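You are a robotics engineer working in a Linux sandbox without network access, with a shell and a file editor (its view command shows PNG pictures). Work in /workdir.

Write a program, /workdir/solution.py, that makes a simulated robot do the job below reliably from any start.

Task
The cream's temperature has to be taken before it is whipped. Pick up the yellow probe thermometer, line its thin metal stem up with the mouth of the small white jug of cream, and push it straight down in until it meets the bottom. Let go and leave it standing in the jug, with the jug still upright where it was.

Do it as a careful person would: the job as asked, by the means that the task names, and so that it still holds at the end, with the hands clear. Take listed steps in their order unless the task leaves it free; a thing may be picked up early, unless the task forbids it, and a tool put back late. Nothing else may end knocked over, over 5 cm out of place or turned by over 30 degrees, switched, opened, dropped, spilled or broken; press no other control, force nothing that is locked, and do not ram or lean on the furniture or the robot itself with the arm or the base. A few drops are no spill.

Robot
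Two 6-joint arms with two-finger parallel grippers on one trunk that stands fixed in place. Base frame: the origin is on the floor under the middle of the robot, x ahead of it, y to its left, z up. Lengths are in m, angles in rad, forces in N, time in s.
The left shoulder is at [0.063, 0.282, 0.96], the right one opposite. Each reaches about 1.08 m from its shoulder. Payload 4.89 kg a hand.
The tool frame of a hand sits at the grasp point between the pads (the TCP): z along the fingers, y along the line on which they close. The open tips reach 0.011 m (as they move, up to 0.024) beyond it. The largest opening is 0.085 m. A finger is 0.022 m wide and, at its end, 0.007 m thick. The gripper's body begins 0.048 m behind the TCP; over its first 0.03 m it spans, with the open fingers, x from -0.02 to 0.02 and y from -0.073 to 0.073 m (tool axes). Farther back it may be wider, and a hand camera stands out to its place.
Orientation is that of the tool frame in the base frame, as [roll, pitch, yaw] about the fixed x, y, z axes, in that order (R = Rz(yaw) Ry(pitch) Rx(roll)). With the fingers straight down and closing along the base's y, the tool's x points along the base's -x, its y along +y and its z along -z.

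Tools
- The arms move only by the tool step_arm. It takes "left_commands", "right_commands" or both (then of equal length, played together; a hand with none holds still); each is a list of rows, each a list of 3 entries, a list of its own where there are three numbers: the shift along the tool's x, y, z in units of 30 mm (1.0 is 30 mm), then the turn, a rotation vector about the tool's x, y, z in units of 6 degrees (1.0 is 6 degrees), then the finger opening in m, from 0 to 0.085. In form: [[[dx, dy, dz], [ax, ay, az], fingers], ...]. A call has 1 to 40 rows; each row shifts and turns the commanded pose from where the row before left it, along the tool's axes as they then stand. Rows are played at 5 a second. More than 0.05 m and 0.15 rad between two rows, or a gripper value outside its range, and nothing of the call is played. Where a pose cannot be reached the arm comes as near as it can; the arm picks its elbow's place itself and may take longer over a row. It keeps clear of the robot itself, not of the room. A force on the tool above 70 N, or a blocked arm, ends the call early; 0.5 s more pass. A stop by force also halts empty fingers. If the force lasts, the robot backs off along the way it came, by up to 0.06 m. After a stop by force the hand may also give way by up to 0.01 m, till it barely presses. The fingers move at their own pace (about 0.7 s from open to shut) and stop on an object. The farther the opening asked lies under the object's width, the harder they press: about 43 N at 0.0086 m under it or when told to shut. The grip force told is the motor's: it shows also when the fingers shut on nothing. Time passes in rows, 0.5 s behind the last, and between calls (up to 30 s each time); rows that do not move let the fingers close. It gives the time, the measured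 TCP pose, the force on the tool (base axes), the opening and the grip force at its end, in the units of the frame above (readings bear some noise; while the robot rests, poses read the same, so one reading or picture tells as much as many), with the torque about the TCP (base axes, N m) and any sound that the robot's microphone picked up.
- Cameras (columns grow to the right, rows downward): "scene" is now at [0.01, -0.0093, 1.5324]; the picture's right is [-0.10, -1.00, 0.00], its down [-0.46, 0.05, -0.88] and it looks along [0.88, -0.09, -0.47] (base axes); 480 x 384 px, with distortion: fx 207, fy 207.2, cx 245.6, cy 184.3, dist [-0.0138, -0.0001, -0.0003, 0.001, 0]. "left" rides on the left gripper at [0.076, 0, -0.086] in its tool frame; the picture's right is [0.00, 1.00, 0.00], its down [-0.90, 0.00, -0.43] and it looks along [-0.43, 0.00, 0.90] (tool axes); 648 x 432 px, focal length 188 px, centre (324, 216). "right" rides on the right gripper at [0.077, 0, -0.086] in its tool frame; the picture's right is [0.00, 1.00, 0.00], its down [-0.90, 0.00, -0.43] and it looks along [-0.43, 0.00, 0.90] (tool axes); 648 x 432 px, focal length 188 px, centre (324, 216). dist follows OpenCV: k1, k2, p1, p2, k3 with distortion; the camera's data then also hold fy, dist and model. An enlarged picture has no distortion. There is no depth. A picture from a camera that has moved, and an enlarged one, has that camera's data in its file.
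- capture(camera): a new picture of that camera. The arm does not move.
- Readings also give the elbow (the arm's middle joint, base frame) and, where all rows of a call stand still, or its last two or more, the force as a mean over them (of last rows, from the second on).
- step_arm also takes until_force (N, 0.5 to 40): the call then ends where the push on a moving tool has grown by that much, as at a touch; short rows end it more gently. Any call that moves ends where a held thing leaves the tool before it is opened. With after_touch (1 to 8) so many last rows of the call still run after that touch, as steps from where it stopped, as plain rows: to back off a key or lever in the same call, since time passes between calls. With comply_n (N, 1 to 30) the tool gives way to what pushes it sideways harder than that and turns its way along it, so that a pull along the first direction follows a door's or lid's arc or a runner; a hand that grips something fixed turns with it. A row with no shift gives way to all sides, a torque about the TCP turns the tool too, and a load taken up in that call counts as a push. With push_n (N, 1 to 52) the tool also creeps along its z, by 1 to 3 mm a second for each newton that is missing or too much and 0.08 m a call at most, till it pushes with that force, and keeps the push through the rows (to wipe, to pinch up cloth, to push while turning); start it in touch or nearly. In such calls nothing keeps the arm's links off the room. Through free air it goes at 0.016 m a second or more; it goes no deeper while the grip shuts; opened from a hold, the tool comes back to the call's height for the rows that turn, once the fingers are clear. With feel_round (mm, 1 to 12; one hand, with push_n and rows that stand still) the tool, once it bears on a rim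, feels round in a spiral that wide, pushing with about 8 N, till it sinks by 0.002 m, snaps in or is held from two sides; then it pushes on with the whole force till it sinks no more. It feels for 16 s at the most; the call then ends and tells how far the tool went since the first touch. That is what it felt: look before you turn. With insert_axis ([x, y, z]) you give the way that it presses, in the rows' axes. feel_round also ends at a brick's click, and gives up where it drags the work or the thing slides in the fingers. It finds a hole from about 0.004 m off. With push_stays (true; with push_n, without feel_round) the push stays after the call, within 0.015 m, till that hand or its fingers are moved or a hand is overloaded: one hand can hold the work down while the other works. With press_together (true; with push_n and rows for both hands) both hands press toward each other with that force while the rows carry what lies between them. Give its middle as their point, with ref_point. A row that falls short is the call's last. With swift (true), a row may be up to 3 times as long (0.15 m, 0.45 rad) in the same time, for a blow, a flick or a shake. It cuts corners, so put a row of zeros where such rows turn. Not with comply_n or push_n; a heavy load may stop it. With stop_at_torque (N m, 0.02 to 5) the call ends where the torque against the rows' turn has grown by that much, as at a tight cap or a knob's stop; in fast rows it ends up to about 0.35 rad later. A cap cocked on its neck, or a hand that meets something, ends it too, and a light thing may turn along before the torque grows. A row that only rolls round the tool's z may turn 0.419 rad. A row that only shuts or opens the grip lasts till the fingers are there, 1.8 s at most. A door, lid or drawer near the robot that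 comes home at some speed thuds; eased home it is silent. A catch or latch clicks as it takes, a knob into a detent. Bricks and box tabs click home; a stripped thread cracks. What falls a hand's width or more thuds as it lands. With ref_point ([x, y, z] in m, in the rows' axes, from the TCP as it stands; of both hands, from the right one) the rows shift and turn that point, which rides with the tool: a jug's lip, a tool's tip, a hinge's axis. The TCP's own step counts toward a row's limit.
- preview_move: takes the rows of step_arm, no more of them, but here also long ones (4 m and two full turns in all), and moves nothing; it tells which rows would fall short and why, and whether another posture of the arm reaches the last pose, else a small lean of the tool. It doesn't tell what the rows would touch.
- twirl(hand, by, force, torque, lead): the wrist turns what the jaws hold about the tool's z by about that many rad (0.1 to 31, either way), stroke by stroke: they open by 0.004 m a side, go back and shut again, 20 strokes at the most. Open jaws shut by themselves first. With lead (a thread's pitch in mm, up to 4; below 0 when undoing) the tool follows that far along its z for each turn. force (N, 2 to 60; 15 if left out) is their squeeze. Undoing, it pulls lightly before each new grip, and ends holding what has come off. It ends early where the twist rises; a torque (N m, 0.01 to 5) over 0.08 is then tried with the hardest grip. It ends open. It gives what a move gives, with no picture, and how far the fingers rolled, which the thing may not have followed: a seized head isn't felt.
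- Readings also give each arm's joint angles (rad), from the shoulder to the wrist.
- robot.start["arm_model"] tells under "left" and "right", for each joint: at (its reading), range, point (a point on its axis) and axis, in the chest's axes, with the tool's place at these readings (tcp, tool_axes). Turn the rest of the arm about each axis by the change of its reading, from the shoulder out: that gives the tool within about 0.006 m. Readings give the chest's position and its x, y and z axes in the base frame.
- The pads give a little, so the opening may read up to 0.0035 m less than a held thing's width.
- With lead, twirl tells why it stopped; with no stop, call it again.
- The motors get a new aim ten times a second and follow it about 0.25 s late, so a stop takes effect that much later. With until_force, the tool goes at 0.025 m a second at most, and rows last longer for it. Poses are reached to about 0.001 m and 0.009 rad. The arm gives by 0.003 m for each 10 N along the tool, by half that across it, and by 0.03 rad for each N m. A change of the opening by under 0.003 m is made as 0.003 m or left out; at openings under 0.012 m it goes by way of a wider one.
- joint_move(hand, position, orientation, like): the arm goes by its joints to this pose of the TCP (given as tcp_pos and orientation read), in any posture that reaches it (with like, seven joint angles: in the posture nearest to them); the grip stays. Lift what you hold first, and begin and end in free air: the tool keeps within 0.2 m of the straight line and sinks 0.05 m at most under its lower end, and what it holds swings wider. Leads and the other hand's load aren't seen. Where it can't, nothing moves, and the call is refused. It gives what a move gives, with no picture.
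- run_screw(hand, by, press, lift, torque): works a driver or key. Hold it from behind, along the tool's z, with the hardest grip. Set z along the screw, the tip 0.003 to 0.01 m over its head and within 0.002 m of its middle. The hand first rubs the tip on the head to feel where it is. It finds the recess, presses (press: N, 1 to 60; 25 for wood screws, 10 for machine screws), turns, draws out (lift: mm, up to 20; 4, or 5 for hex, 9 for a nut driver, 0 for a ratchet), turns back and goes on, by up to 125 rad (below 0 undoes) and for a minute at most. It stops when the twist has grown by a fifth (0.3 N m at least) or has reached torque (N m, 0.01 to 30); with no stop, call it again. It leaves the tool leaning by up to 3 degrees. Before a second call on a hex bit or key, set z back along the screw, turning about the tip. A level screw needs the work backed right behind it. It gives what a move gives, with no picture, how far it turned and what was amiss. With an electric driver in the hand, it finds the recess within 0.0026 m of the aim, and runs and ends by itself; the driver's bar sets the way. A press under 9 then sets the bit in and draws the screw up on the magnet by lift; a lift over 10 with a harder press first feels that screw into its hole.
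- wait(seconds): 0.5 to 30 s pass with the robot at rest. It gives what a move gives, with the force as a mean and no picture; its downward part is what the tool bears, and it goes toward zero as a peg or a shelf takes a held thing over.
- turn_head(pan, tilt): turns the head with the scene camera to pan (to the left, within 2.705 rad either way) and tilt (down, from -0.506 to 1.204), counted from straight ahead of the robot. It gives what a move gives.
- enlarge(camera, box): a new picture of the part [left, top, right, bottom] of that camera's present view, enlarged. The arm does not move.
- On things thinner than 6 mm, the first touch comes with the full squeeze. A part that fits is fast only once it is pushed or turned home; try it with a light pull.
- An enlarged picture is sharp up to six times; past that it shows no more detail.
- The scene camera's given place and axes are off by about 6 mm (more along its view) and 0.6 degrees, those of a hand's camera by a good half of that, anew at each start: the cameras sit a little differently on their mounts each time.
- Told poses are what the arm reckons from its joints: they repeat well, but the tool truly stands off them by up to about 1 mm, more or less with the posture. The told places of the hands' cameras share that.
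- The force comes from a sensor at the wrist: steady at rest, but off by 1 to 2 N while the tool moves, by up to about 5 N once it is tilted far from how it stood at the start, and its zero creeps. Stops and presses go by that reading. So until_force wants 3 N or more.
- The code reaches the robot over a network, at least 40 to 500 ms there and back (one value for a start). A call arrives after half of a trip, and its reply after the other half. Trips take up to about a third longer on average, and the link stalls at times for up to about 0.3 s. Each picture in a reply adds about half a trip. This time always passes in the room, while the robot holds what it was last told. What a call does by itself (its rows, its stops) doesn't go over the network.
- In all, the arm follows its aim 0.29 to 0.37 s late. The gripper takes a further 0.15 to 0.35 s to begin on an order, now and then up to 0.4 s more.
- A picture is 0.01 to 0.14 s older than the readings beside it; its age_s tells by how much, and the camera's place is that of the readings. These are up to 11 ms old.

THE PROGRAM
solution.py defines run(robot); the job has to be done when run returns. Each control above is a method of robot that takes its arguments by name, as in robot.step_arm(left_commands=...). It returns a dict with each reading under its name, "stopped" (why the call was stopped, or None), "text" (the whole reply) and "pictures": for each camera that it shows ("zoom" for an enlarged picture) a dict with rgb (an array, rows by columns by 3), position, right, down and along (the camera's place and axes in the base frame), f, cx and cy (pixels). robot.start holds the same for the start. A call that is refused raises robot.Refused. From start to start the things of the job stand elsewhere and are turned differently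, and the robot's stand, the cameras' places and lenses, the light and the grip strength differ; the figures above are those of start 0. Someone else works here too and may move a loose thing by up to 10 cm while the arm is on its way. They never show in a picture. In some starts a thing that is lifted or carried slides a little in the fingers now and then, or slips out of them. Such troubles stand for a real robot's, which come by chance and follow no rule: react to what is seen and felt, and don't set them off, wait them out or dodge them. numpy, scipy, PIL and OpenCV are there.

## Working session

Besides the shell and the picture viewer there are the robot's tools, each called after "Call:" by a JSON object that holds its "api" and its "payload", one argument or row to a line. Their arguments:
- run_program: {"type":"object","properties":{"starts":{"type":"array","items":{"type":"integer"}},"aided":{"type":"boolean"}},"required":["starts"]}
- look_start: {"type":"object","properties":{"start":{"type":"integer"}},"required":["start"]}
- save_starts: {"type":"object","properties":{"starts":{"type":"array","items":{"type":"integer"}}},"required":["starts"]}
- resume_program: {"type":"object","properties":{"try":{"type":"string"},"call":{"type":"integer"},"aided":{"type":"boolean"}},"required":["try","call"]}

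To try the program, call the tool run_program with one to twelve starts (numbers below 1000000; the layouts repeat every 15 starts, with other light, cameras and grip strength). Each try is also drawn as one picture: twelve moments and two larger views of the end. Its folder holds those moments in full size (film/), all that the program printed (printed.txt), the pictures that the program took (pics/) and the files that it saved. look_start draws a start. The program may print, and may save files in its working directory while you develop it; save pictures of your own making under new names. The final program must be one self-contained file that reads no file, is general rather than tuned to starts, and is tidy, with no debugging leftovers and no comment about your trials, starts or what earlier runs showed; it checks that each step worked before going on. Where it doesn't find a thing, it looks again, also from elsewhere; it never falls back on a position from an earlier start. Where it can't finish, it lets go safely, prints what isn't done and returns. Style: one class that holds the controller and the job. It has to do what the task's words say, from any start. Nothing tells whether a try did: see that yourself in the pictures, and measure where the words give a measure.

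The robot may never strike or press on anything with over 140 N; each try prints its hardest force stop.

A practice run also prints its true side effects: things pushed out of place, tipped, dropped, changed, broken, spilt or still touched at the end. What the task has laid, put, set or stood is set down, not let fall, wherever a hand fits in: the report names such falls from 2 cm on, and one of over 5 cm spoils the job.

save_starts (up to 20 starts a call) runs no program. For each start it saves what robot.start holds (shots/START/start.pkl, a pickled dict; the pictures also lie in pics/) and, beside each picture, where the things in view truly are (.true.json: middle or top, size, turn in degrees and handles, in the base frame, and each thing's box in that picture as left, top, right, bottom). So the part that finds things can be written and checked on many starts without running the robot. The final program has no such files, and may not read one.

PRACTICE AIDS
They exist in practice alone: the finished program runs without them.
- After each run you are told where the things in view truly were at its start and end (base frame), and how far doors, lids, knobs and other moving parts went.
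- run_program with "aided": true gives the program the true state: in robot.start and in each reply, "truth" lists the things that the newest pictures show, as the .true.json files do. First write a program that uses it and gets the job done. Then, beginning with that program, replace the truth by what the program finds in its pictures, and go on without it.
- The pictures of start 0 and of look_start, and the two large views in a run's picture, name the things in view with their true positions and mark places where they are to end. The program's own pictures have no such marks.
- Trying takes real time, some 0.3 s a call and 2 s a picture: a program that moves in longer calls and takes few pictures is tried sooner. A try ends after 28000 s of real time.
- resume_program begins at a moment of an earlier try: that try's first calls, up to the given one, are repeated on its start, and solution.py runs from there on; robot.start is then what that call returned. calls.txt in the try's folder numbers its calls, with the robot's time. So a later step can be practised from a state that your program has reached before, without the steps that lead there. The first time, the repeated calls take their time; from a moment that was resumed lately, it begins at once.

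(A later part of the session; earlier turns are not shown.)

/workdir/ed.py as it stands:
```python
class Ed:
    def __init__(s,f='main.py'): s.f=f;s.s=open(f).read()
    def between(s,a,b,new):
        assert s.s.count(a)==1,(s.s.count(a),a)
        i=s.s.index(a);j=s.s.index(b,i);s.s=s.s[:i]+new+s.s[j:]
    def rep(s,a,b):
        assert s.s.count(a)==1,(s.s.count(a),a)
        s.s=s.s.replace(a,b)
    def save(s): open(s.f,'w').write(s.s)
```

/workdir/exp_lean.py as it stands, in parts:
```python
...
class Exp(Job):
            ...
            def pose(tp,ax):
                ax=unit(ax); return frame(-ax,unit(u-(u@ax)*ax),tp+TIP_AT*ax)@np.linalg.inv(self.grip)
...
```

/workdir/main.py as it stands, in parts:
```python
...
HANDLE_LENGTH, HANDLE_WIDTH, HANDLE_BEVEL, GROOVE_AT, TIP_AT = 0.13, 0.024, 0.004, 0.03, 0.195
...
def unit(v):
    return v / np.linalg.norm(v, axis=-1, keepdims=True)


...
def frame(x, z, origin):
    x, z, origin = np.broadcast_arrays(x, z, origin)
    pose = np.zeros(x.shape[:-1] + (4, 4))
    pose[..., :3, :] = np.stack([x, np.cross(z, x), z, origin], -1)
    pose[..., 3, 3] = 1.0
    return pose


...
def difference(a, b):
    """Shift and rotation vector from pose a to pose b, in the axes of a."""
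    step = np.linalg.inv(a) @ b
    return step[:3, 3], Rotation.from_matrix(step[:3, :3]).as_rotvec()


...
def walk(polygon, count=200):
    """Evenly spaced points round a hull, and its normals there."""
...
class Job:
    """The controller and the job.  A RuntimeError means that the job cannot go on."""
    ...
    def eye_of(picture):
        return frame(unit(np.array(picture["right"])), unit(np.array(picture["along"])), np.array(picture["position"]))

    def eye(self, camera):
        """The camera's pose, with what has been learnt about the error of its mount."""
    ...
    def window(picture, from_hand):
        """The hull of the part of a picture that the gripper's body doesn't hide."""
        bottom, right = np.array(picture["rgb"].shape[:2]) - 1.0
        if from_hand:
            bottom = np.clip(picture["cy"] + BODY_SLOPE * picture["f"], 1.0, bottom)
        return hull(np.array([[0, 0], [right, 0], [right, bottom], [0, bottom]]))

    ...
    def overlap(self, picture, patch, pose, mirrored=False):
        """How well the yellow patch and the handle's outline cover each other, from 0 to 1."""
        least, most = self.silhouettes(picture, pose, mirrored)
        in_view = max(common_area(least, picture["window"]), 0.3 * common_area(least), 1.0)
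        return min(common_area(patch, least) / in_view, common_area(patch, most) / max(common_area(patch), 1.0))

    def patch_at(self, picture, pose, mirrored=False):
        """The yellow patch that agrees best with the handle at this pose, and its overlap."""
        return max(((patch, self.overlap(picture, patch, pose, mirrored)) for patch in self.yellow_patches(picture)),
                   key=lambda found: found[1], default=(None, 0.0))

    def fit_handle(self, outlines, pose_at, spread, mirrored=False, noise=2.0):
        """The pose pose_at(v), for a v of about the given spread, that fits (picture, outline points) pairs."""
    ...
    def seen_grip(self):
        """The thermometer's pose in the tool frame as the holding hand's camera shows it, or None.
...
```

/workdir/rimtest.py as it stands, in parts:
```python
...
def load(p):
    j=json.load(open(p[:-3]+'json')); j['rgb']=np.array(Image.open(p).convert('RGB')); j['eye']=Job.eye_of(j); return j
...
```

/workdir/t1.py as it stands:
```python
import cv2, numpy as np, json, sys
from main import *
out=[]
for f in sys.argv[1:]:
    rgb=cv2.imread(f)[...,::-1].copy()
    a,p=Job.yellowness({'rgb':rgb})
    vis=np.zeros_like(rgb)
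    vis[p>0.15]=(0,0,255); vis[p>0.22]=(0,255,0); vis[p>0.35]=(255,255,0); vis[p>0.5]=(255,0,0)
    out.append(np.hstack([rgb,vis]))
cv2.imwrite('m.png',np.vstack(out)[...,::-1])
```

View /workdir/m.png

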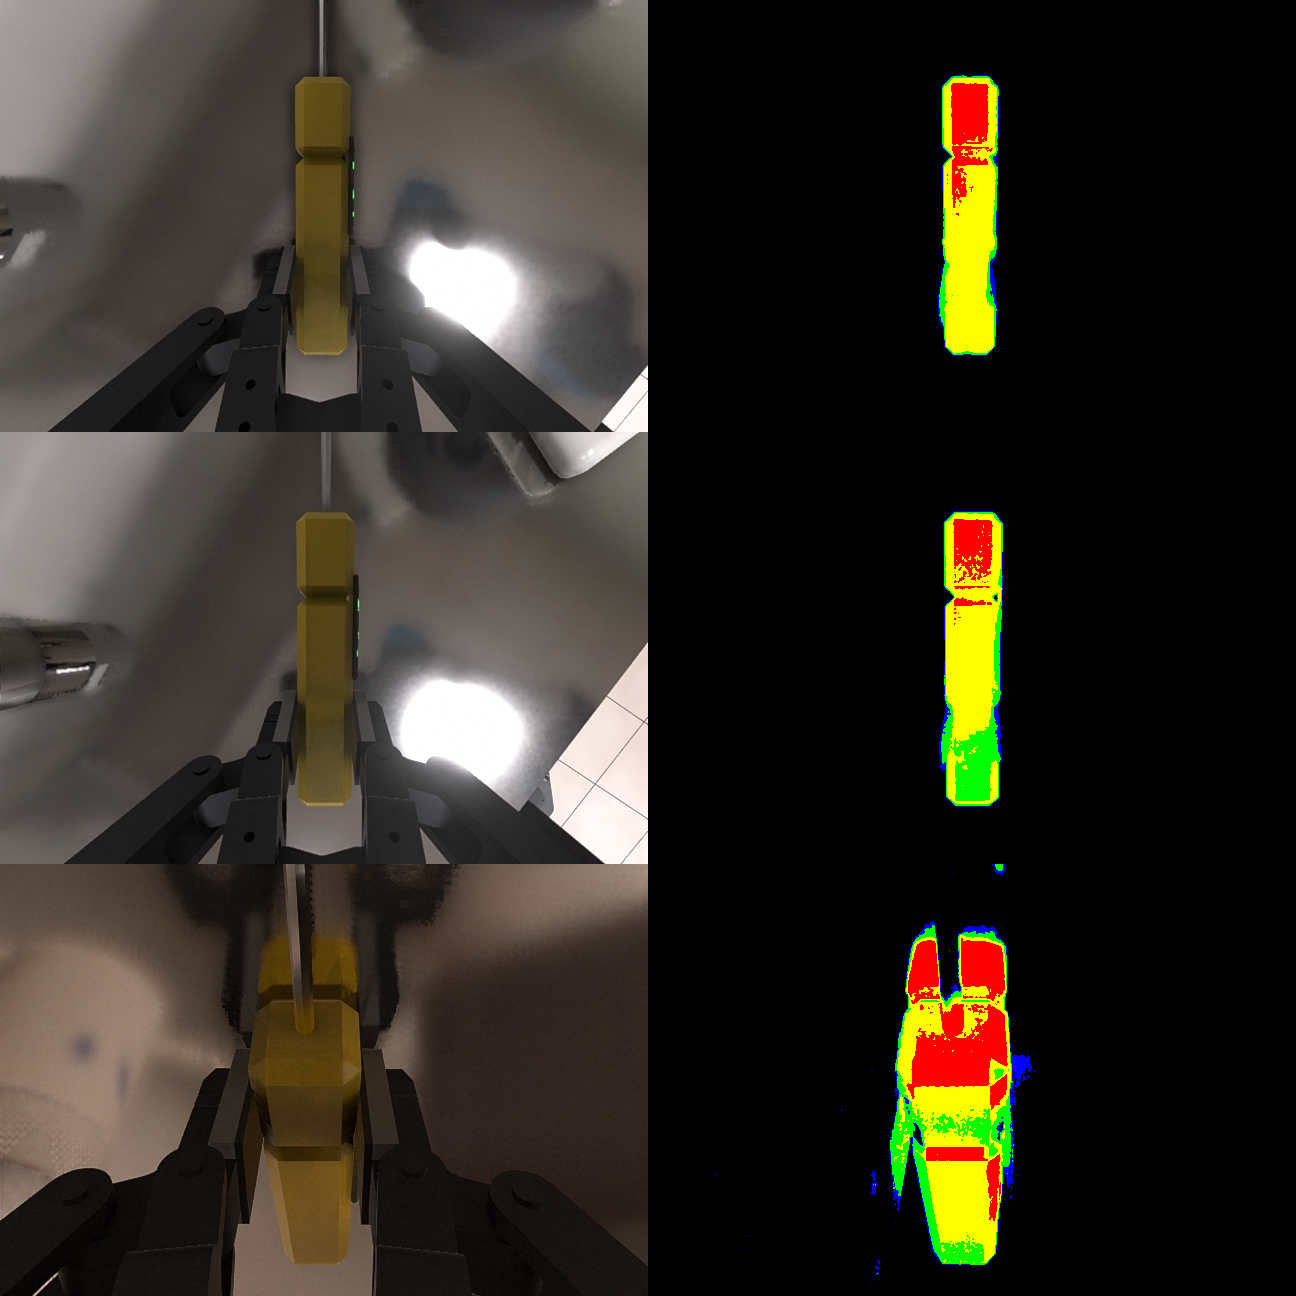

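```bash
cd /workdir && cp main.py main_v4.py && cat > grip_set.py <<'E'
import glob, re, json, os, pickle, numpy as np
def P(s):
    m=re.search(r'P\[([^|]*)\|x ([^|]*)\|z ([^\]]*)\]',s)
    o,x,z=[np.array(g.split(),float) for g in m.groups()]
    x/=np.linalg.norm(x); z-=x*(z@x); z/=np.linalg.norm(z)
    T=np.eye(4); T[:3,0]=x;T[:3,2]=z;T[:3,1]=np.cross(z,x);T[:3,3]=o
    return T
items=[]
for d in sorted(glob.glob('runs/02[1256]_start*')):
    if not os.path.exists(d+'/log.txt'): continue
    L=open(d+'/log.txt').read().split('\n')
    zs=sorted(glob.glob(d+'/pics/*_zoom.png'))
    n=-1; last=[]; grip=None; pend=None
    ne=sum(' enlarge ' in l for l in L)
    if ne!=len(zs): print('skip',d,ne,len(zs)); continue
    for l in L:
        if ' enlarge ' in l:
            n+=1; last.append((zs[n],re.search(r"'camera': '(\w+)'",l).group(1),l))
        elif '< seen_grip' in l:
            pend=(last[-2:],None if 'None' in l else P(l))
        elif ('< learn_grip' in l or '< check_grip' in l) and 'grip P' in l:
            g=P(l.split('grip P')[-1].join(['P','']))
            if pend and pend[0][0][1]==pend[0][1][1]!='scene':
                learn='learn' in l
                items.append(dict(files=[p[0] for p in pend[0]],hand=pend[0][0][1],prior=g if learn else grip,old=pend[1],learn=learn,line=pend[0][0][2]))
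            grip=g; pend=None
print(len(items)); pickle.dump(items,open('grip_set.pkl','wb'))
E
python3 grip_set.py
cat > grip_test.py <<'E'
import sys, pickle, json, importlib, cv2, numpy as np
from multiprocessing import Pool
M=importlib.import_module(sys.argv[1])
items=pickle.load(open('grip_set.pkl','rb'))
mount=M.frame(np.array([0,1.0,0]),M.unit(np.array([-0.43,0,0.90])),np.array([0.076,0,-0.086]))
def one(it):
    pics=[]
    for f in it['files']:
        p=json.load(open(f[:-3]+'json')); p['rgb']=cv2.imread(f)[...,::-1].copy()
        e=M.Job.eye_of(p); e[:3,:3]=M.Rotation.from_matrix(e[:3,:3]).as_matrix()
        p['eye']=e; p['window']=M.Job.window(p,True); pics.append(p)
    j=M.Job.__new__(M.Job); j.counter=0.87; j.holder=it['hand']; j.grip=it['prior']; j.mount={it['hand']:mount}
    tool=pics[0]['eye']@np.linalg.inv(mount)
    j.tool=lambda h:tool; q=list(pics); j.view=lambda *a:q.pop(0)
    ov=[]; o=j.overlap
    def ovl(*a,**k):
        r=o(*a,**k); ov.append(r); return r
    j.overlap=ovl
    r=j.seen_grip()
    return r,ov[-1] if ov else 0
if __name__=='__main__':
    with Pool(6) as p: R=p.map(one,items)
    pickle.dump(R,open('gt_%s.pkl'%sys.argv[1],'wb'))
    ov=np.array([r[1] for r in R]); print(len(R),'none',sum(r[0] is None for r in R),np.percentile(ov,[1,5,10,25,50]).round(3))
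    for it,(r,o) in zip(items,R):
        if o<0.85:
            d=M.difference(it['prior'],r) if r is not None else None
            print(it['files'][0],it['learn'],it['prior'][:3,3].round(3),it['prior'][:3,0].round(2),round(o,2),d and (np.round(d[0]*1000,1),np.degrees(d[1][1]).round(1)))
E
nproc; OMP_NUM_THREADS=1 python3 grip_test.py main_v4
```

```text
318
2
318 none 4 [0.696 0.87  0.893 0.918 0.943]
runs/021_start1/pics/031_zoom.png False [0.011 0.    0.024] [-0.87 -0.   -0.5 ] 0.82 (array([ 3. , -3.5,  3.5]), np.float64(-2.2))
runs/021_start7/pics/032_zoom.png False [-0.043 -0.     0.029] [ 0.89  0.   -0.46] 0.8 (array([ 3.6,  0.1, -4.8]), np.float64(7.4))
runs/022_start4/pics/036_zoom.png False [-0.01  -0.     0.024] [ 0.94  0.   -0.35] 0.8 (array([19.3, -0.9,  3.2]), np.float64(5.4))
runs/022_start4/pics/122_zoom.png False [0.018 0.    0.024] [0.93 0.   0.36] 0.82 (array([  3.8,   0.5, -16.5]), np.float64(1.4))
runs/025_start3/pics/136_zoom.png False [ 0.009 -0.001  0.038] [0.96 0.   0.28] 0.78 (array([-3.7, -0.5, 11.2]), np.float64(1.8))
runs/025_start3/pics/145_zoom.png False [ 0.009 -0.001  0.037] [0.96 0.   0.28] 0.78 (array([-3.6, -0.5, 11. ]), np.float64(1.6))
runs/025_start7/pics/194_zoom.png False [ 0.011 -0.001  0.03 ] [0.94 0.   0.34] 0.79 (array([ 4.3, -2.7, -2.6]), np.float64(12.6))
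runs/025_start7/pics/198_zoom.png False [0.015 0.001 0.034] [0.84 0.   0.54] 0.76 (array([11.9, -1.5, 24.8]), np.float64(34.9))
runs/026_start16/pics/058_zoom.png False [ 0.016 -0.002  0.07 ] [-0.78 -0.   -0.62] 0.64 None
runs/026_start21/pics/032_zoom.png False [ 0.018 -0.     0.024] [ 0.94 -0.    0.35] 0.68 None
runs/026_start22/pics/025_zoom.png True [-0.033 -0.     0.029] [ 0.94  0.   -0.34] 0.67 None
runs/026_start22/pics/053_zoom.png True [-0.033  0.     0.029] [ 0.94 -0.   -0.34] 0.78 (array([14.8,  3.4, 18.7]), np.float64(37.5))
runs/026_start22/pics/081_zoom.png True [-0.032  0.     0.033] [ 0.91  0.   -0.42] 0.59 None
```

```bash
cd /workdir && python3 - <<'E'
from ed import Ed
e=Ed()
e.rep("for least in (0.35, 0.5):","for least in (0.24, 0.35, 0.5):")
e.rep('''"""Hulls that may be the handle: its display can split it, and shiny things nearby mirror it."""''',
      '''"""Hulls that may be the handle: its display can split it, glare pales it, and shiny things mirror it."""''')
e.rep('''        pose, spread = tool @ self.grip, [0.02, 0.003, 0.01, 0.2]
''','''        pose, spread = tool @ self.grip, [0.02, 0.003, 0.01, 0.2]
        mirrored = pose[2, 3] < self.counter + HANDLE_WIDTH
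''')
e.rep("patch, _ = self.patch_at(whole, pose)","patch, _ = self.patch_at(whole, pose, mirrored)")
e.rep("pose = self.fit_handle([(whole, walk(patch)[0])], pose_at, spread)","pose = self.fit_handle([(whole, walk(patch)[0])], pose_at, spread, mirrored)")
e.rep("end_patch, _ = self.patch_at(close, pose)","end_patch, _ = self.patch_at(close, pose, mirrored)")
e.rep("pose = self.fit_handle(outlines, pose_at, spread, noise=0.5)","pose = self.fit_handle(outlines, pose_at, spread, mirrored, noise=0.5)")
e.rep("self.overlap(whole, patch, pose) > 0.7 else None","self.overlap(whole, patch, pose, mirrored) > 0.7 else None")
e.save()
E
OMP_NUM_THREADS=1 python3 grip_test.py main
cat > grip_cmp.py <<'E'
import pickle, numpy as np, sys, main as M
items=pickle.load(open('grip_set.pkl','rb'))
A=pickle.load(open('gt_%s.pkl'%sys.argv[1],'rb'));B=pickle.load(open('gt_%s.pkl'%sys.argv[2],'rb'))
D=[]
for it,(a,oa),(b,ob) in zip(items,A,B):
    if a is None or b is None: continue
    s,t=M.difference(a,b); D.append((np.linalg.norm(s)*1000,np.degrees(np.linalg.norm(t))))
    if D[-1][0]>1.5 or D[-1][1]>1.2:
        pa=M.difference(it['prior'],a);pb=M.difference(it['prior'],b)
        print(it['files'][0],it['learn'],it['prior'][:3,3].round(3),it['prior'][:3,0].round(2),round(oa,2),round(ob,2),np.round(pa[0]*1000,1),np.degrees(pa[1][1]).round(1),'->',np.round(pb[0]*1000,1),np.degrees(pb[1][1]).round(1))
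print(np.percentile(D,[50,90,99],axis=0))
E
python3 grip_cmp.py main_v4 main
```

```text
318 none 1 [0.774 0.866 0.89  0.915 0.94 ]
runs/021_start7/pics/032_zoom.png False [-0.043 -0.     0.029] [ 0.89  0.   -0.46] 0.8 (array([ 3.6,  0.1, -4.8]), np.float64(7.4))
runs/022_start4/pics/036_zoom.png False [-0.01  -0.     0.024] [ 0.94  0.   -0.35] 0.77 (array([21.5, -1.4,  5.4]), np.float64(3.8))
runs/022_start4/pics/122_zoom.png False [0.018 0.    0.024] [0.93 0.   0.36] 0.82 (array([  3.8,   0.5, -16.5]), np.float64(1.4))
runs/025_start0/pics/109_zoom.png False [0.011 0.    0.025] [ 0.85 -0.    0.53] 0.84 (array([ -4.1,  -2.8, -11.9]), np.float64(-3.2))
runs/025_start3/pics/136_zoom.png False [ 0.009 -0.001  0.038] [0.96 0.   0.28] 0.78 (array([-3.7, -0.5, 11.2]), np.float64(1.8))
runs/025_start3/pics/145_zoom.png False [ 0.009 -0.001  0.037] [0.96 0.   0.28] 0.78 (array([-3.6, -0.5, 11. ]), np.float64(1.6))
runs/025_start7/pics/194_zoom.png False [ 0.011 -0.001  0.03 ] [0.94 0.   0.34] 0.83 (array([-5.1, -2.7,  5. ]), np.float64(-9.7))
runs/026_start16/pics/051_zoom.png False [0.024 0.    0.052] [-0.78 -0.   -0.62] 0.81 (array([ -7.5,  -5.6, -15.2]), np.float64(-1.5))
runs/026_start16/pics/058_zoom.png False [ 0.016 -0.002  0.07 ] [-0.78 -0.   -0.62] 0.64 None
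runs/026_start22/pics/081_zoom.png True [-0.032  0.     0.033] [ 0.91  0.   -0.42] 0.73 (array([-4.5,  3.7, 25. ]), np.float64(24.8))
runs/026_start26/pics/039_zoom.png False [-0.043  0.001  0.013] [ 1.   -0.   -0.08] 0.82 (array([10. ,  0.5, 21.9]), np.float64(27.3))
runs/026_start26/pics/042_zoom.png False [-0.043  0.001  0.013] [ 1.   -0.   -0.08] 0.77 (array([21.7,  0.5, 36.7]), np.float64(55.6))
runs/021_start12/pics/028_zoom.png True [0.029 0.    0.04 ] [-0.82  0.   -0.57] 0.96 0.97 [ 6.8  1.  -5.2] 8.0 -> [ 6.1  1.  -4.2] 6.5
runs/021_start12/pics/032_zoom.png False [0.029 0.    0.04 ] [-0.82  0.   -0.57] 0.97 0.98 [ 6.7  1.  -5.2] 7.9 -> [ 5.8  1.  -4.1] 6.2
runs/021_start6/pics/043_zoom.png False [0.01  0.    0.025] [0.86 0.   0.51] 0.93 0.94 [-3.8 -0.5 -3. ] -4.9 -> [-2.  -0.5 -1.5] -3.2
runs/021_start7/pics/025_zoom.png True [-0.033  0.     0.029] [ 0.94 -0.   -0.34] 0.95 0.92 [ 5.3  0.4 -4.3] 6.8 -> [-4.   0.5  3.2] -3.5
runs/022_start10/pics/070_zoom.png False [ 0.009 -0.     0.031] [0.74 0.   0.67] 0.96 0.95 [-4.4  0.7 -2.9] -6.7 -> [-3.5  0.7 -1.6] -5.2
runs/022_start10/pics/075_zoom.png False [ 0.007 -0.001  0.031] [ 0.76 -0.    0.65] 0.93 0.94 [-1.7  0.9 -1.9] -5.6 -> [-0.9  0.9 -0.7] -4.2
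runs/022_start11/pics/027_zoom.png True [-0.012  0.     0.018] [ 0.99  0.   -0.17] 0.96 0.97 [2.7 3.  1.2] 1.5 -> [-6.1  3.  -0.5] -0.8
runs/022_start4/pics/036_zoom.png False [-0.01  -0.     0.024] [ 0.94  0.   -0.35] 0.8 0.77 [19.3 -0.9  3.2] 5.4 -> [21.5 -1.4  5.4] 3.8
runs/022_start5/pics/025_zoom.png True [-0.031 -0.     0.001] [0.87 0.   0.5 ] 0.96 0.97 [-1.3  1.3  0.6] 0.4 -> [-1.5  1.3  2.4] 2.1
runs/022_start5/pics/029_zoom.png False [-0.031 -0.     0.001] [0.87 0.   0.5 ] 0.97 0.98 [-0.9  1.2 -2. ] -2.3 -> [-1.5  1.2  2.9] 2.5
runs/022_start5/pics/032_zoom.png False [-0.032  0.     0.004] [0.89 0.   0.45] 0.97 0.97 [-1.4  1.2  1.9] 1.8 -> [-1.6  1.2  5.3] 5.3
runs/022_start5/pics/036_zoom.png False [-0.032  0.     0.003] [0.88 0.   0.47] 0.97 0.97 [-1.1  1.2  0.8] 0.6 -> [-1.4  1.2  9.2] 9.1
runs/022_start9/pics/048_zoom.png True [-0.034 -0.     0.021] [ 0.99 -0.   -0.17] 0.89 0.9 [10.1 -1.   1.3] -1.0 -> [10.3 -1.1 13.4] -12.6
runs/025_start0/pics/097_zoom.png True [ 0.011 -0.     0.024] [ 0.86 -0.    0.51] 0.95 1.0 [ -4.4  -2.8 -12.1] -3.5 -> [ -1.7  -2.6 -18.2] 15.0
runs/025_start13/pics/135_zoom.png False [0.008 0.002 0.019] [0.89 0.   0.45] 0.94 0.96 [-0.3  0.  -0.6] 0.2 -> [1.4 0.  0.6] 1.7
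runs/025_start13/pics/148_zoom.png False [0.012 0.002 0.02 ] [0.87 0.   0.49] 0.96 0.97 [-0.1 -0.  -1.8] -0.5 -> [ 1.3 -0.  -0.6] 0.9
runs/025_start13/pics/189_zoom.png False [0.008 0.002 0.019] [0.89 0.   0.45] 0.94 0.96 [-0.1  0.  -0.5] 0.5 -> [1.4 0.  0.6] 1.8
runs/025_start13/pics/197_zoom.png False [0.009 0.002 0.019] [0.89 0.   0.46] 0.95 0.96 [-1.3 -0.2 -1.3] -0.7 -> [ 0.3 -0.2 -0.2] 0.8
runs/025_start3/pics/084_zoom.png False [-0.013  0.     0.019] [0.97 0.   0.26] 0.92 0.92 [-1.7  0.2 13.8] 3.1 -> [-1.5  0.2 12.3] 1.4
runs/025_start7/pics/092_zoom.png False [-0.015  0.     0.015] [ 0.95 -0.    0.31] 0.93 0.94 [0.1 0.5 4.7] 1.6 -> [0.  0.4 6.3] 3.3
runs/025_start7/pics/191_zoom.png True [ 0.011 -0.001  0.03 ] [0.94 0.   0.34] 0.96 0.95 [-0.9 -0.5 -0.8] 0.1 -> [-4.4 -1.8  3.8] -8.7
runs/025_start7/pics/194_zoom.png False [ 0.011 -0.001  0.03 ] [0.94 0.   0.34] 0.79 0.83 [ 4.3 -2.7 -2.6] 12.6 -> [-5.1 -2.7  5. ] -9.7
runs/025_start7/pics/198_zoom.png False [0.015 0.001 0.034] [0.84 0.   0.54] 0.76 0.91 [11.9 -1.5 24.8] 34.9 -> [-11.1  -0.6   4.4] -21.8
runs/025_start8/pics/060_zoom.png False [-0.012  0.     0.014] [ 1. -0.  0.] 0.9 0.92 [-5.4  1.  -4.4] -2.6 -> [-1.3  1.  -3.1] -1.3
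runs/025_start8/pics/064_zoom.png False [-0.016 -0.     0.015] [ 1.   -0.   -0.02] 0.9 0.92 [-1.   1.  -2.9] -1.2 -> [ 3.1  1.  -1.7] 0.1
runs/025_start8/pics/094_zoom.png True [0.01  0.    0.025] [0.87 0.   0.49] 0.95 1.0 [-3.6  0.5 -6.2] -3.0 -> [ -9.3   1.4 -28.3] 29.7
runs/025_start8/pics/102_zoom.png False [0.01  0.    0.025] [0.87 0.   0.49] 0.92 0.93 [-3.6  0.6 -6.2] -2.6 -> [-3.5  0.6 -0.8] 3.8
runs/025_start8/pics/112_zoom.png False [0.01  0.    0.025] [0.87 0.   0.49] 0.93 0.93 [-5.5  0.7 -7.8] -4.5 -> [-3.7  0.7 -0.9] 3.5
runs/025_start8/pics/150_zoom.png False [ 0.007 -0.     0.029] [0.81 0.   0.58] 0.92 0.93 [-2.  -0.1 -2.3] -1.7 -> [-1.  -0.2 -1.1] -0.2
runs/025_start8/pics/159_zoom.png False [ 0.007 -0.     0.029] [0.81 0.   0.58] 0.95 0.96 [-2.   0.1 -2.3] -1.6 -> [-0.8  0.1 -1.1] 0.1
runs/026_start16/pics/088_zoom.png True [ 0.019 -0.     0.024] [ 0.94 -0.    0.35] 0.96 0.95 [-0.   1.  -6.4] -3.1 -> [  3.    1.  -17.6] -13.8
runs/026_start18/pics/051_zoom.png False [0.026 0.    0.043] [-0.76  0.   -0.65] 0.94 0.93 [ 5.6  0.4 -0. ] -0.9 -> [ 5.8  0.5 -9. ] 10.0
runs/026_start19/pics/092_zoom.png False [ 0.02  -0.     0.023] [0.93 0.   0.37] 0.91 0.93 [-4.7 -0.8 -4.7] -4.6 -> [-2.6 -0.8 -3.2] -3.1
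runs/026_start20/pics/039_zoom.png False [0.015 0.    0.033] [ 0.76 -0.    0.65] 0.93 0.94 [-5.8 -0.6 -3.1] -7.7 -> [-4.9 -0.6 -1.9] -6.0
runs/026_start22/pics/053_zoom.png True [-0.033  0.     0.029] [ 0.94 -0.   -0.34] 0.78 0.92 [14.8  3.4 18.7] 37.5 -> [-6.6  3.8 -0.4] -0.2
runs/026_start22/pics/108_zoom.png True [0.028 0.    0.039] [-0.82 -0.   -0.57] 0.91 0.94 [ 3.2 -2.4  2.3] -7.6 -> [  2.8  -2.2 -14.5] 12.9
runs/026_start22/pics/134_zoom.png True [-0.032  0.     0.032] [ 0.91  0.   -0.42] 0.94 0.9 [2.7 2.5 3.4] 0.0 -> [-9.1  1.2 -1.5] 2.2
runs/026_start22/pics/159_zoom.png True [-0.03   0.     0.036] [ 0.87 -0.   -0.5 ] 0.95 0.96 [-6.9  1.1 -0.3] 2.5 -> [-9.   1.3  0.2] 1.6
runs/026_start22/pics/212_zoom.png False [0.023 0.    0.022] [0.97 0.   0.23] 0.94 0.91 [-2.9  3.4 -5.2] -3.6 -> [-0.4  3.4 -3.7] -2.1
runs/026_start26/pics/031_zoom.png True [-0.035 -0.     0.013] [ 1. -0. -0.] 0.9 0.98 [ -1.7   0.6 -14.4] -4.3 -> [-6.2 -0.2 -5.6] -16.2
runs/026_start26/pics/035_zoom.png False [-0.035 -0.     0.013] [ 1. -0. -0.] 0.94 0.87 [ -9.3  -0.2 -13.7] -9.4 -> [-5.5 -1.1  4.2] 0.9
runs/026_start26/pics/039_zoom.png False [-0.043  0.001  0.013] [ 1.   -0.   -0.08] 0.9 0.82 [-1.6  0.5 -3.9] 5.4 -> [10.   0.5 21.9] 27.3
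runs/026_start26/pics/042_zoom.png False [-0.043  0.001  0.013] [ 1.   -0.   -0.08] 0.9 0.77 [ -2.4   0.5 -14. ] -5.0 -> [21.7  0.5 36.7] 55.6
runs/026_start26/pics/074_zoom.png True [0.017 0.    0.028] [0.86 0.   0.51] 0.94 0.97 [-1.8 -0.5 -6.5] -5.9 -> [  0.8  -0.4 -10. ] 19.9
runs/026_start26/pics/078_zoom.png False [0.017 0.    0.028] [0.86 0.   0.51] 0.88 0.91 [-2.  -0.4  3.4] 5.0 -> [-2.1 -0.4 -4.5] -3.8
runs/026_start26/pics/086_zoom.png False [ 0.018 -0.     0.026] [ 0.84 -0.    0.54] 0.88 0.93 [-2.1 -0.5 -0.3] 1.5 -> [-1.8 -0.5 -6.6] -5.6
runs/026_start26/pics/116_zoom.png True [ 0.018 -0.     0.028] [0.86 0.   0.5 ] 0.94 0.91 [-1.8 -0.1 -6.6] -6.1 -> [-2.1 -0.1 -4.6] -3.9
runs/026_start26/pics/119_zoom.png False [ 0.018 -0.     0.028] [0.86 0.   0.5 ] 0.92 0.91 [-2.3 -0.1  0.3] 1.8 -> [-2.1 -0.1 -4.6] -3.8
runs/026_start26/pics/128_zoom.png False [ 0.019 -0.     0.026] [0.84 0.   0.54] 0.88 0.93 [ 0.8  0.2 -8.8] -7.5 -> [2.  0.2 0. ] 2.5
runs/026_start26/pics/133_zoom.png False [ 0.019 -0.     0.03 ] [0.85 0.   0.52] 0.91 0.93 [-1.7 -0.1 -6.3] -5.8 -> [-0.4 -0.1 -4.8] -4.3
runs/026_start26/pics/139_zoom.png False [ 0.019 -0.     0.03 ] [0.85 0.   0.52] 0.89 0.91 [-1.8 -0.1 -6.4] -6.0 -> [-0.5 -0.1 -4.9] -4.5
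[[ 0.04928702  0.04417484]
 [ 2.49423002  1.6980075 ]
 [27.60582744 31.88676619]]
```

```bash
cd /workdir && P=runs/026_start26/pics; python3 t1.py $P/074_zoom.png $P/078_zoom.png $P/086_zoom.png $P/128_zoom.png; grep "_grip\|TH.*tilt" runs/026_start26/log.txt | grep -A2 "'camera': '[lr]" | grep -v "^--" | sed -E "s/'box': \[[^]]*\]//" | cut -c1-170 | tail -60
```

```text
  #28 enlarge {'camera': 'right', } TH [0.839, -0.148, 0.953] yaw -144.0 tilt 0 ft [0.94, 0.965] ; JUG [1.013, 0.143, 0.874]
  < seen_grip  = P[-0.0432 0.0006 0.0128|x 0.997 -0.000 -0.079|z -0.08 -0.00 -1.00]  
  < check_grip  = True  grip P[-0.0432 0.0006 0.0128|x 0.997 -0.000 -0.079|z -0.08 -0.00 -1.00]
  #30 enlarge {'camera': 'right', } TH [0.795, -0.114, 0.947] yaw -105.0 tilt 4 ft [0.925, 0.969] ; JUG [1.013, 0.143, 0.874]
  #31 enlarge {'camera': 'right', } TH [0.795, -0.114, 0.947] yaw -105.0 tilt 4 ft [0.925, 0.969] ; JUG [1.013, 0.143, 0.874]
  < seen_grip  = P[-0.0432 0.0006 0.0129|x 0.997 -0.000 -0.079|z -0.08 -0.00 -1.00]  
  < check_grip  = True  grip P[-0.0432 0.0006 0.0128|x 0.997 -0.000 -0.079|z -0.08 -0.00 -1.00]
  #33 enlarge {'camera': 'right', } TH [0.793, -0.114, 0.902] yaw -105.0 tilt 4 ft [0.88, 0.924] ; JUG [1.013, 0.143, 0.874]
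  #34 enlarge {'camera': 'right', } TH [0.793, -0.114, 0.902] yaw -105.0 tilt 4 ft [0.88, 0.924] ; JUG [1.013, 0.143, 0.874]
  < seen_grip  = P[-0.0433 0.0006 0.0128|x 0.997 -0.000 -0.079|z -0.08 -0.00 -1.00]  
  < check_grip  = True  grip P[-0.0432 0.0006 0.0128|x 0.997 -0.000 -0.079|z -0.08 -0.00 -1.00]
    #48 enlarge {'camera': 'right', } TH [0.795, -0.116, 0.882] yaw -104.0 tilt 0 ft [0.87, 0.894] ; JUG [1.013, 0.143, 0.874]
  #51 enlarge {'camera': 'left', } TH [0.795, -0.116, 0.882] yaw -104.0 tilt 0 ft [0.87, 0.894] ; JUG [1.013, 0.143, 0.874]
  #56 enlarge {'camera': 'left', } TH [0.795, -0.116, 0.882] yaw -104.0 tilt 0 ft [0.87, 0.894] ; JUG [1.013, 0.143, 0.874]
  #58 enlarge {'camera': 'left', } TH [0.795, -0.116, 0.882] yaw -105.0 tilt 0 ft [0.87, 0.894] ; JUG [1.013, 0.143, 0.874]
  #59 enlarge {'camera': 'left', } TH [0.795, -0.116, 0.882] yaw -105.0 tilt 0 ft [0.87, 0.894] ; JUG [1.013, 0.143, 0.874]
  < seen_grip  = P[0.0126 0.0001 0.0323|x 0.910 0.000 0.415|z 0.42 0.00 -0.91]  
  < learn_grip  = True  grip P[0.0169 0.0000 0.0282|x 0.862 0.000 0.507|z 0.51 0.00 -0.86]
  #61 enlarge {'camera': 'left', } TH [0.794, -0.116, 0.952] yaw -105.0 tilt 0 ft [0.94, 0.964] ; JUG [1.013, 0.143, 0.874]
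  #62 enlarge {'camera': 'left', } TH [0.794, -0.116, 0.952] yaw -105.0 tilt 0 ft [0.94, 0.964] ; JUG [1.013, 0.143, 0.874]
  < seen_grip  = P[0.0225 -0.0000 0.0202|x 0.752 -0.001 0.659|z 0.66 0.00 -0.75]  
  < check_grip  = True  grip P[0.0225 -0.0000 0.0202|x 0.752 -0.001 0.659|z 0.66 0.00 -0.75]
  #65 enlarge {'camera': 'left', } TH [0.792, -0.117, 0.955] yaw -106.0 tilt 10 ft [0.92, 0.99] ; JUG [1.013, 0.143, 0.874]
  #66 enlarge {'camera': 'left', } TH [0.792, -0.117, 0.955] yaw -106.0 tilt 10 ft [0.92, 0.99] ; JUG [1.013, 0.143, 0.874]
  < seen_grip  = P[0.0178 -0.0002 0.0265|x 0.844 -0.000 0.536|z 0.54 0.00 -0.84]  
  < check_grip  = True  grip P[0.0178 -0.0002 0.0265|x 0.844 -0.000 0.536|z 0.54 0.00 -0.84]
  #68 enlarge {'camera': 'left', } TH [0.791, -0.118, 0.908] yaw -106.0 tilt 2 ft [0.892, 0.924] ; JUG [1.013, 0.143, 0.874]
  #69 enlarge {'camera': 'left', } TH [0.791, -0.118, 0.908] yaw -106.0 tilt 2 ft [0.891, 0.924] ; JUG [1.013, 0.143, 0.874]
  < seen_grip  = P[0.0215 -0.0002 0.0214|x 0.770 -0.000 0.638|z 0.64 0.00 -0.77]  
  < check_grip  = True  grip P[0.0215 -0.0002 0.0214|x 0.770 -0.000 0.638|z 0.64 0.00 -0.77]
    #83 enlarge {'camera': 'right', } TH [0.792, -0.118, 0.882] yaw -105.0 tilt 0 ft [0.87, 0.894] ; JUG [1.013, 0.143, 0.874]
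  #86 enlarge {'camera': 'left', } TH [0.792, -0.118, 0.882] yaw -105.0 tilt 0 ft [0.87, 0.894] ; JUG [1.013, 0.143, 0.874]
  #91 enlarge {'camera': 'left', } TH [0.792, -0.118, 0.882] yaw -105.0 tilt 0 ft [0.87, 0.894] ; JUG [1.013, 0.143, 0.874]
  #93 enlarge {'camera': 'left', } TH [0.793, -0.119, 0.882] yaw -105.0 tilt 0 ft [0.87, 0.894] ; JUG [1.013, 0.143, 0.874]
  #94 enlarge {'camera': 'left', } TH [0.793, -0.119, 0.882] yaw -105.0 tilt 0 ft [0.87, 0.894] ; JUG [1.013, 0.143, 0.874]
  < seen_grip  = P[0.0131 -0.0002 0.0323|x 0.913 -0.000 0.409|z 0.41 -0.00 -0.91]  
  < learn_grip  = True  grip P[0.0175 -0.0000 0.0280|x 0.864 0.000 0.503|z 0.50 -0.00 -0.86]
  #96 enlarge {'camera': 'left', } TH [0.793, -0.119, 0.952] yaw -105.0 tilt 0 ft [0.94, 0.965] ; JUG [1.013, 0.143, 0.874]
  #97 enlarge {'camera': 'left', } TH [0.793, -0.119, 0.952] yaw -105.0 tilt 0 ft [0.94, 0.965] ; JUG [1.013, 0.143, 0.874]
  < seen_grip  = P[0.0212 -0.0000 0.0224|x 0.791 0.000 0.612|z 0.61 -0.00 -0.79]  
  < check_grip  = True  grip P[0.0212 -0.0000 0.0224|x 0.791 0.000 0.612|z 0.61 -0.00 -0.79]
  #100 enlarge {'camera': 'left', } TH [1.015, 0.139, 1.135] yaw 163.0 tilt 83 ft [1.004, 1.265] ; JUG [1.013, 0.143, 0.874]
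  #101 enlarge {'camera': 'left', } TH [1.015, 0.139, 1.135] yaw 164.0 tilt 83 ft [1.004, 1.265] ; JUG [1.013, 0.143, 0.874]
  < seen_grip  = P[0.0186 -0.0002 0.0262|x 0.841 0.000 0.541|z 0.54 -0.00 -0.84]  
  < check_grip  = True  grip P[0.0186 -0.0002 0.0262|x 0.841 0.000 0.541|z 0.54 -0.00 -0.84]
  #104 enlarge {'camera': 'left', } TH [1.017, 0.139, 1.131] yaw 163.0 tilt 88 ft [1.0, 1.261] ; JUG [1.013, 0.143, 0.874]
  #105 enlarge {'camera': 'left', } TH [1.017, 0.139, 1.131] yaw 163.0 tilt 88 ft [1.0, 1.261] ; JUG [1.013, 0.143, 0.874]
  < seen_grip  = P[0.0193 -0.0005 0.0295|x 0.855 0.000 0.519|z 0.52 -0.00 -0.85]  
  < check_grip  = True  grip P[0.0193 -0.0005 0.0295|x 0.855 0.000 0.519|z 0.52 -0.00 -0.85]
  #108 enlarge {'camera': 'left', } TH [1.016, 0.139, 1.133] yaw 151.0 tilt 89 ft [1.003, 1.263] ; JUG [1.013, 0.143, 0.874]
  #109 enlarge {'camera': 'left', } TH [1.016, 0.139, 1.133] yaw 151.0 tilt 89 ft [1.003, 1.263] ; JUG [1.013, 0.143, 0.874]
  < seen_grip  = P[0.0194 -0.0005 0.0295|x 0.852 0.000 0.524|z 0.52 -0.00 -0.85]  
  < check_grip  = True  grip P[0.0193 -0.0005 0.0295|x 0.855 0.000 0.519|z 0.52 -0.00 -0.85]
  #113 enlarge {'camera': 'left', } TH [1.015, 0.139, 1.004] yaw 146.0 tilt 90 ft [0.874, 1.134] ; JUG [1.013, 0.143, 0.874]
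  #114 enlarge {'camera': 'left', } TH [1.015, 0.139, 1.004] yaw 146.0 tilt 90 ft [0.874, 1.134] ; JUG [1.013, 0.143, 0.874]
  < seen_grip  = P[0.0193 -0.0005 0.0294|x 0.854 0.000 0.520|z 0.52 -0.00 -0.85]  
  < check_grip  = True  grip P[0.0193 -0.0005 0.0295|x 0.855 0.000 0.519|z 0.52 -0.00 -0.85]
  #115 enlarge {'camera': 'left', } TH [1.015, 0.139, 1.004] yaw 146.0 tilt 90 ft [0.874, 1.134] ; JUG [1.013, 0.143, 0.874]
  #124 capture {'camera': 'scene'} TH [1.002, 0.105, 0.982] yaw 68.0 tilt 90 ft [0.868, 1.097] ; JUG [1.013, 0.143, 0.874]
  #125 enlarge {'camera': 'scene', } TH [1.002, 0.105, 0.982] yaw 68.0 tilt 90 ft [0.868, 1.097] ; JUG [1.013, 0.143, 0.874]
```

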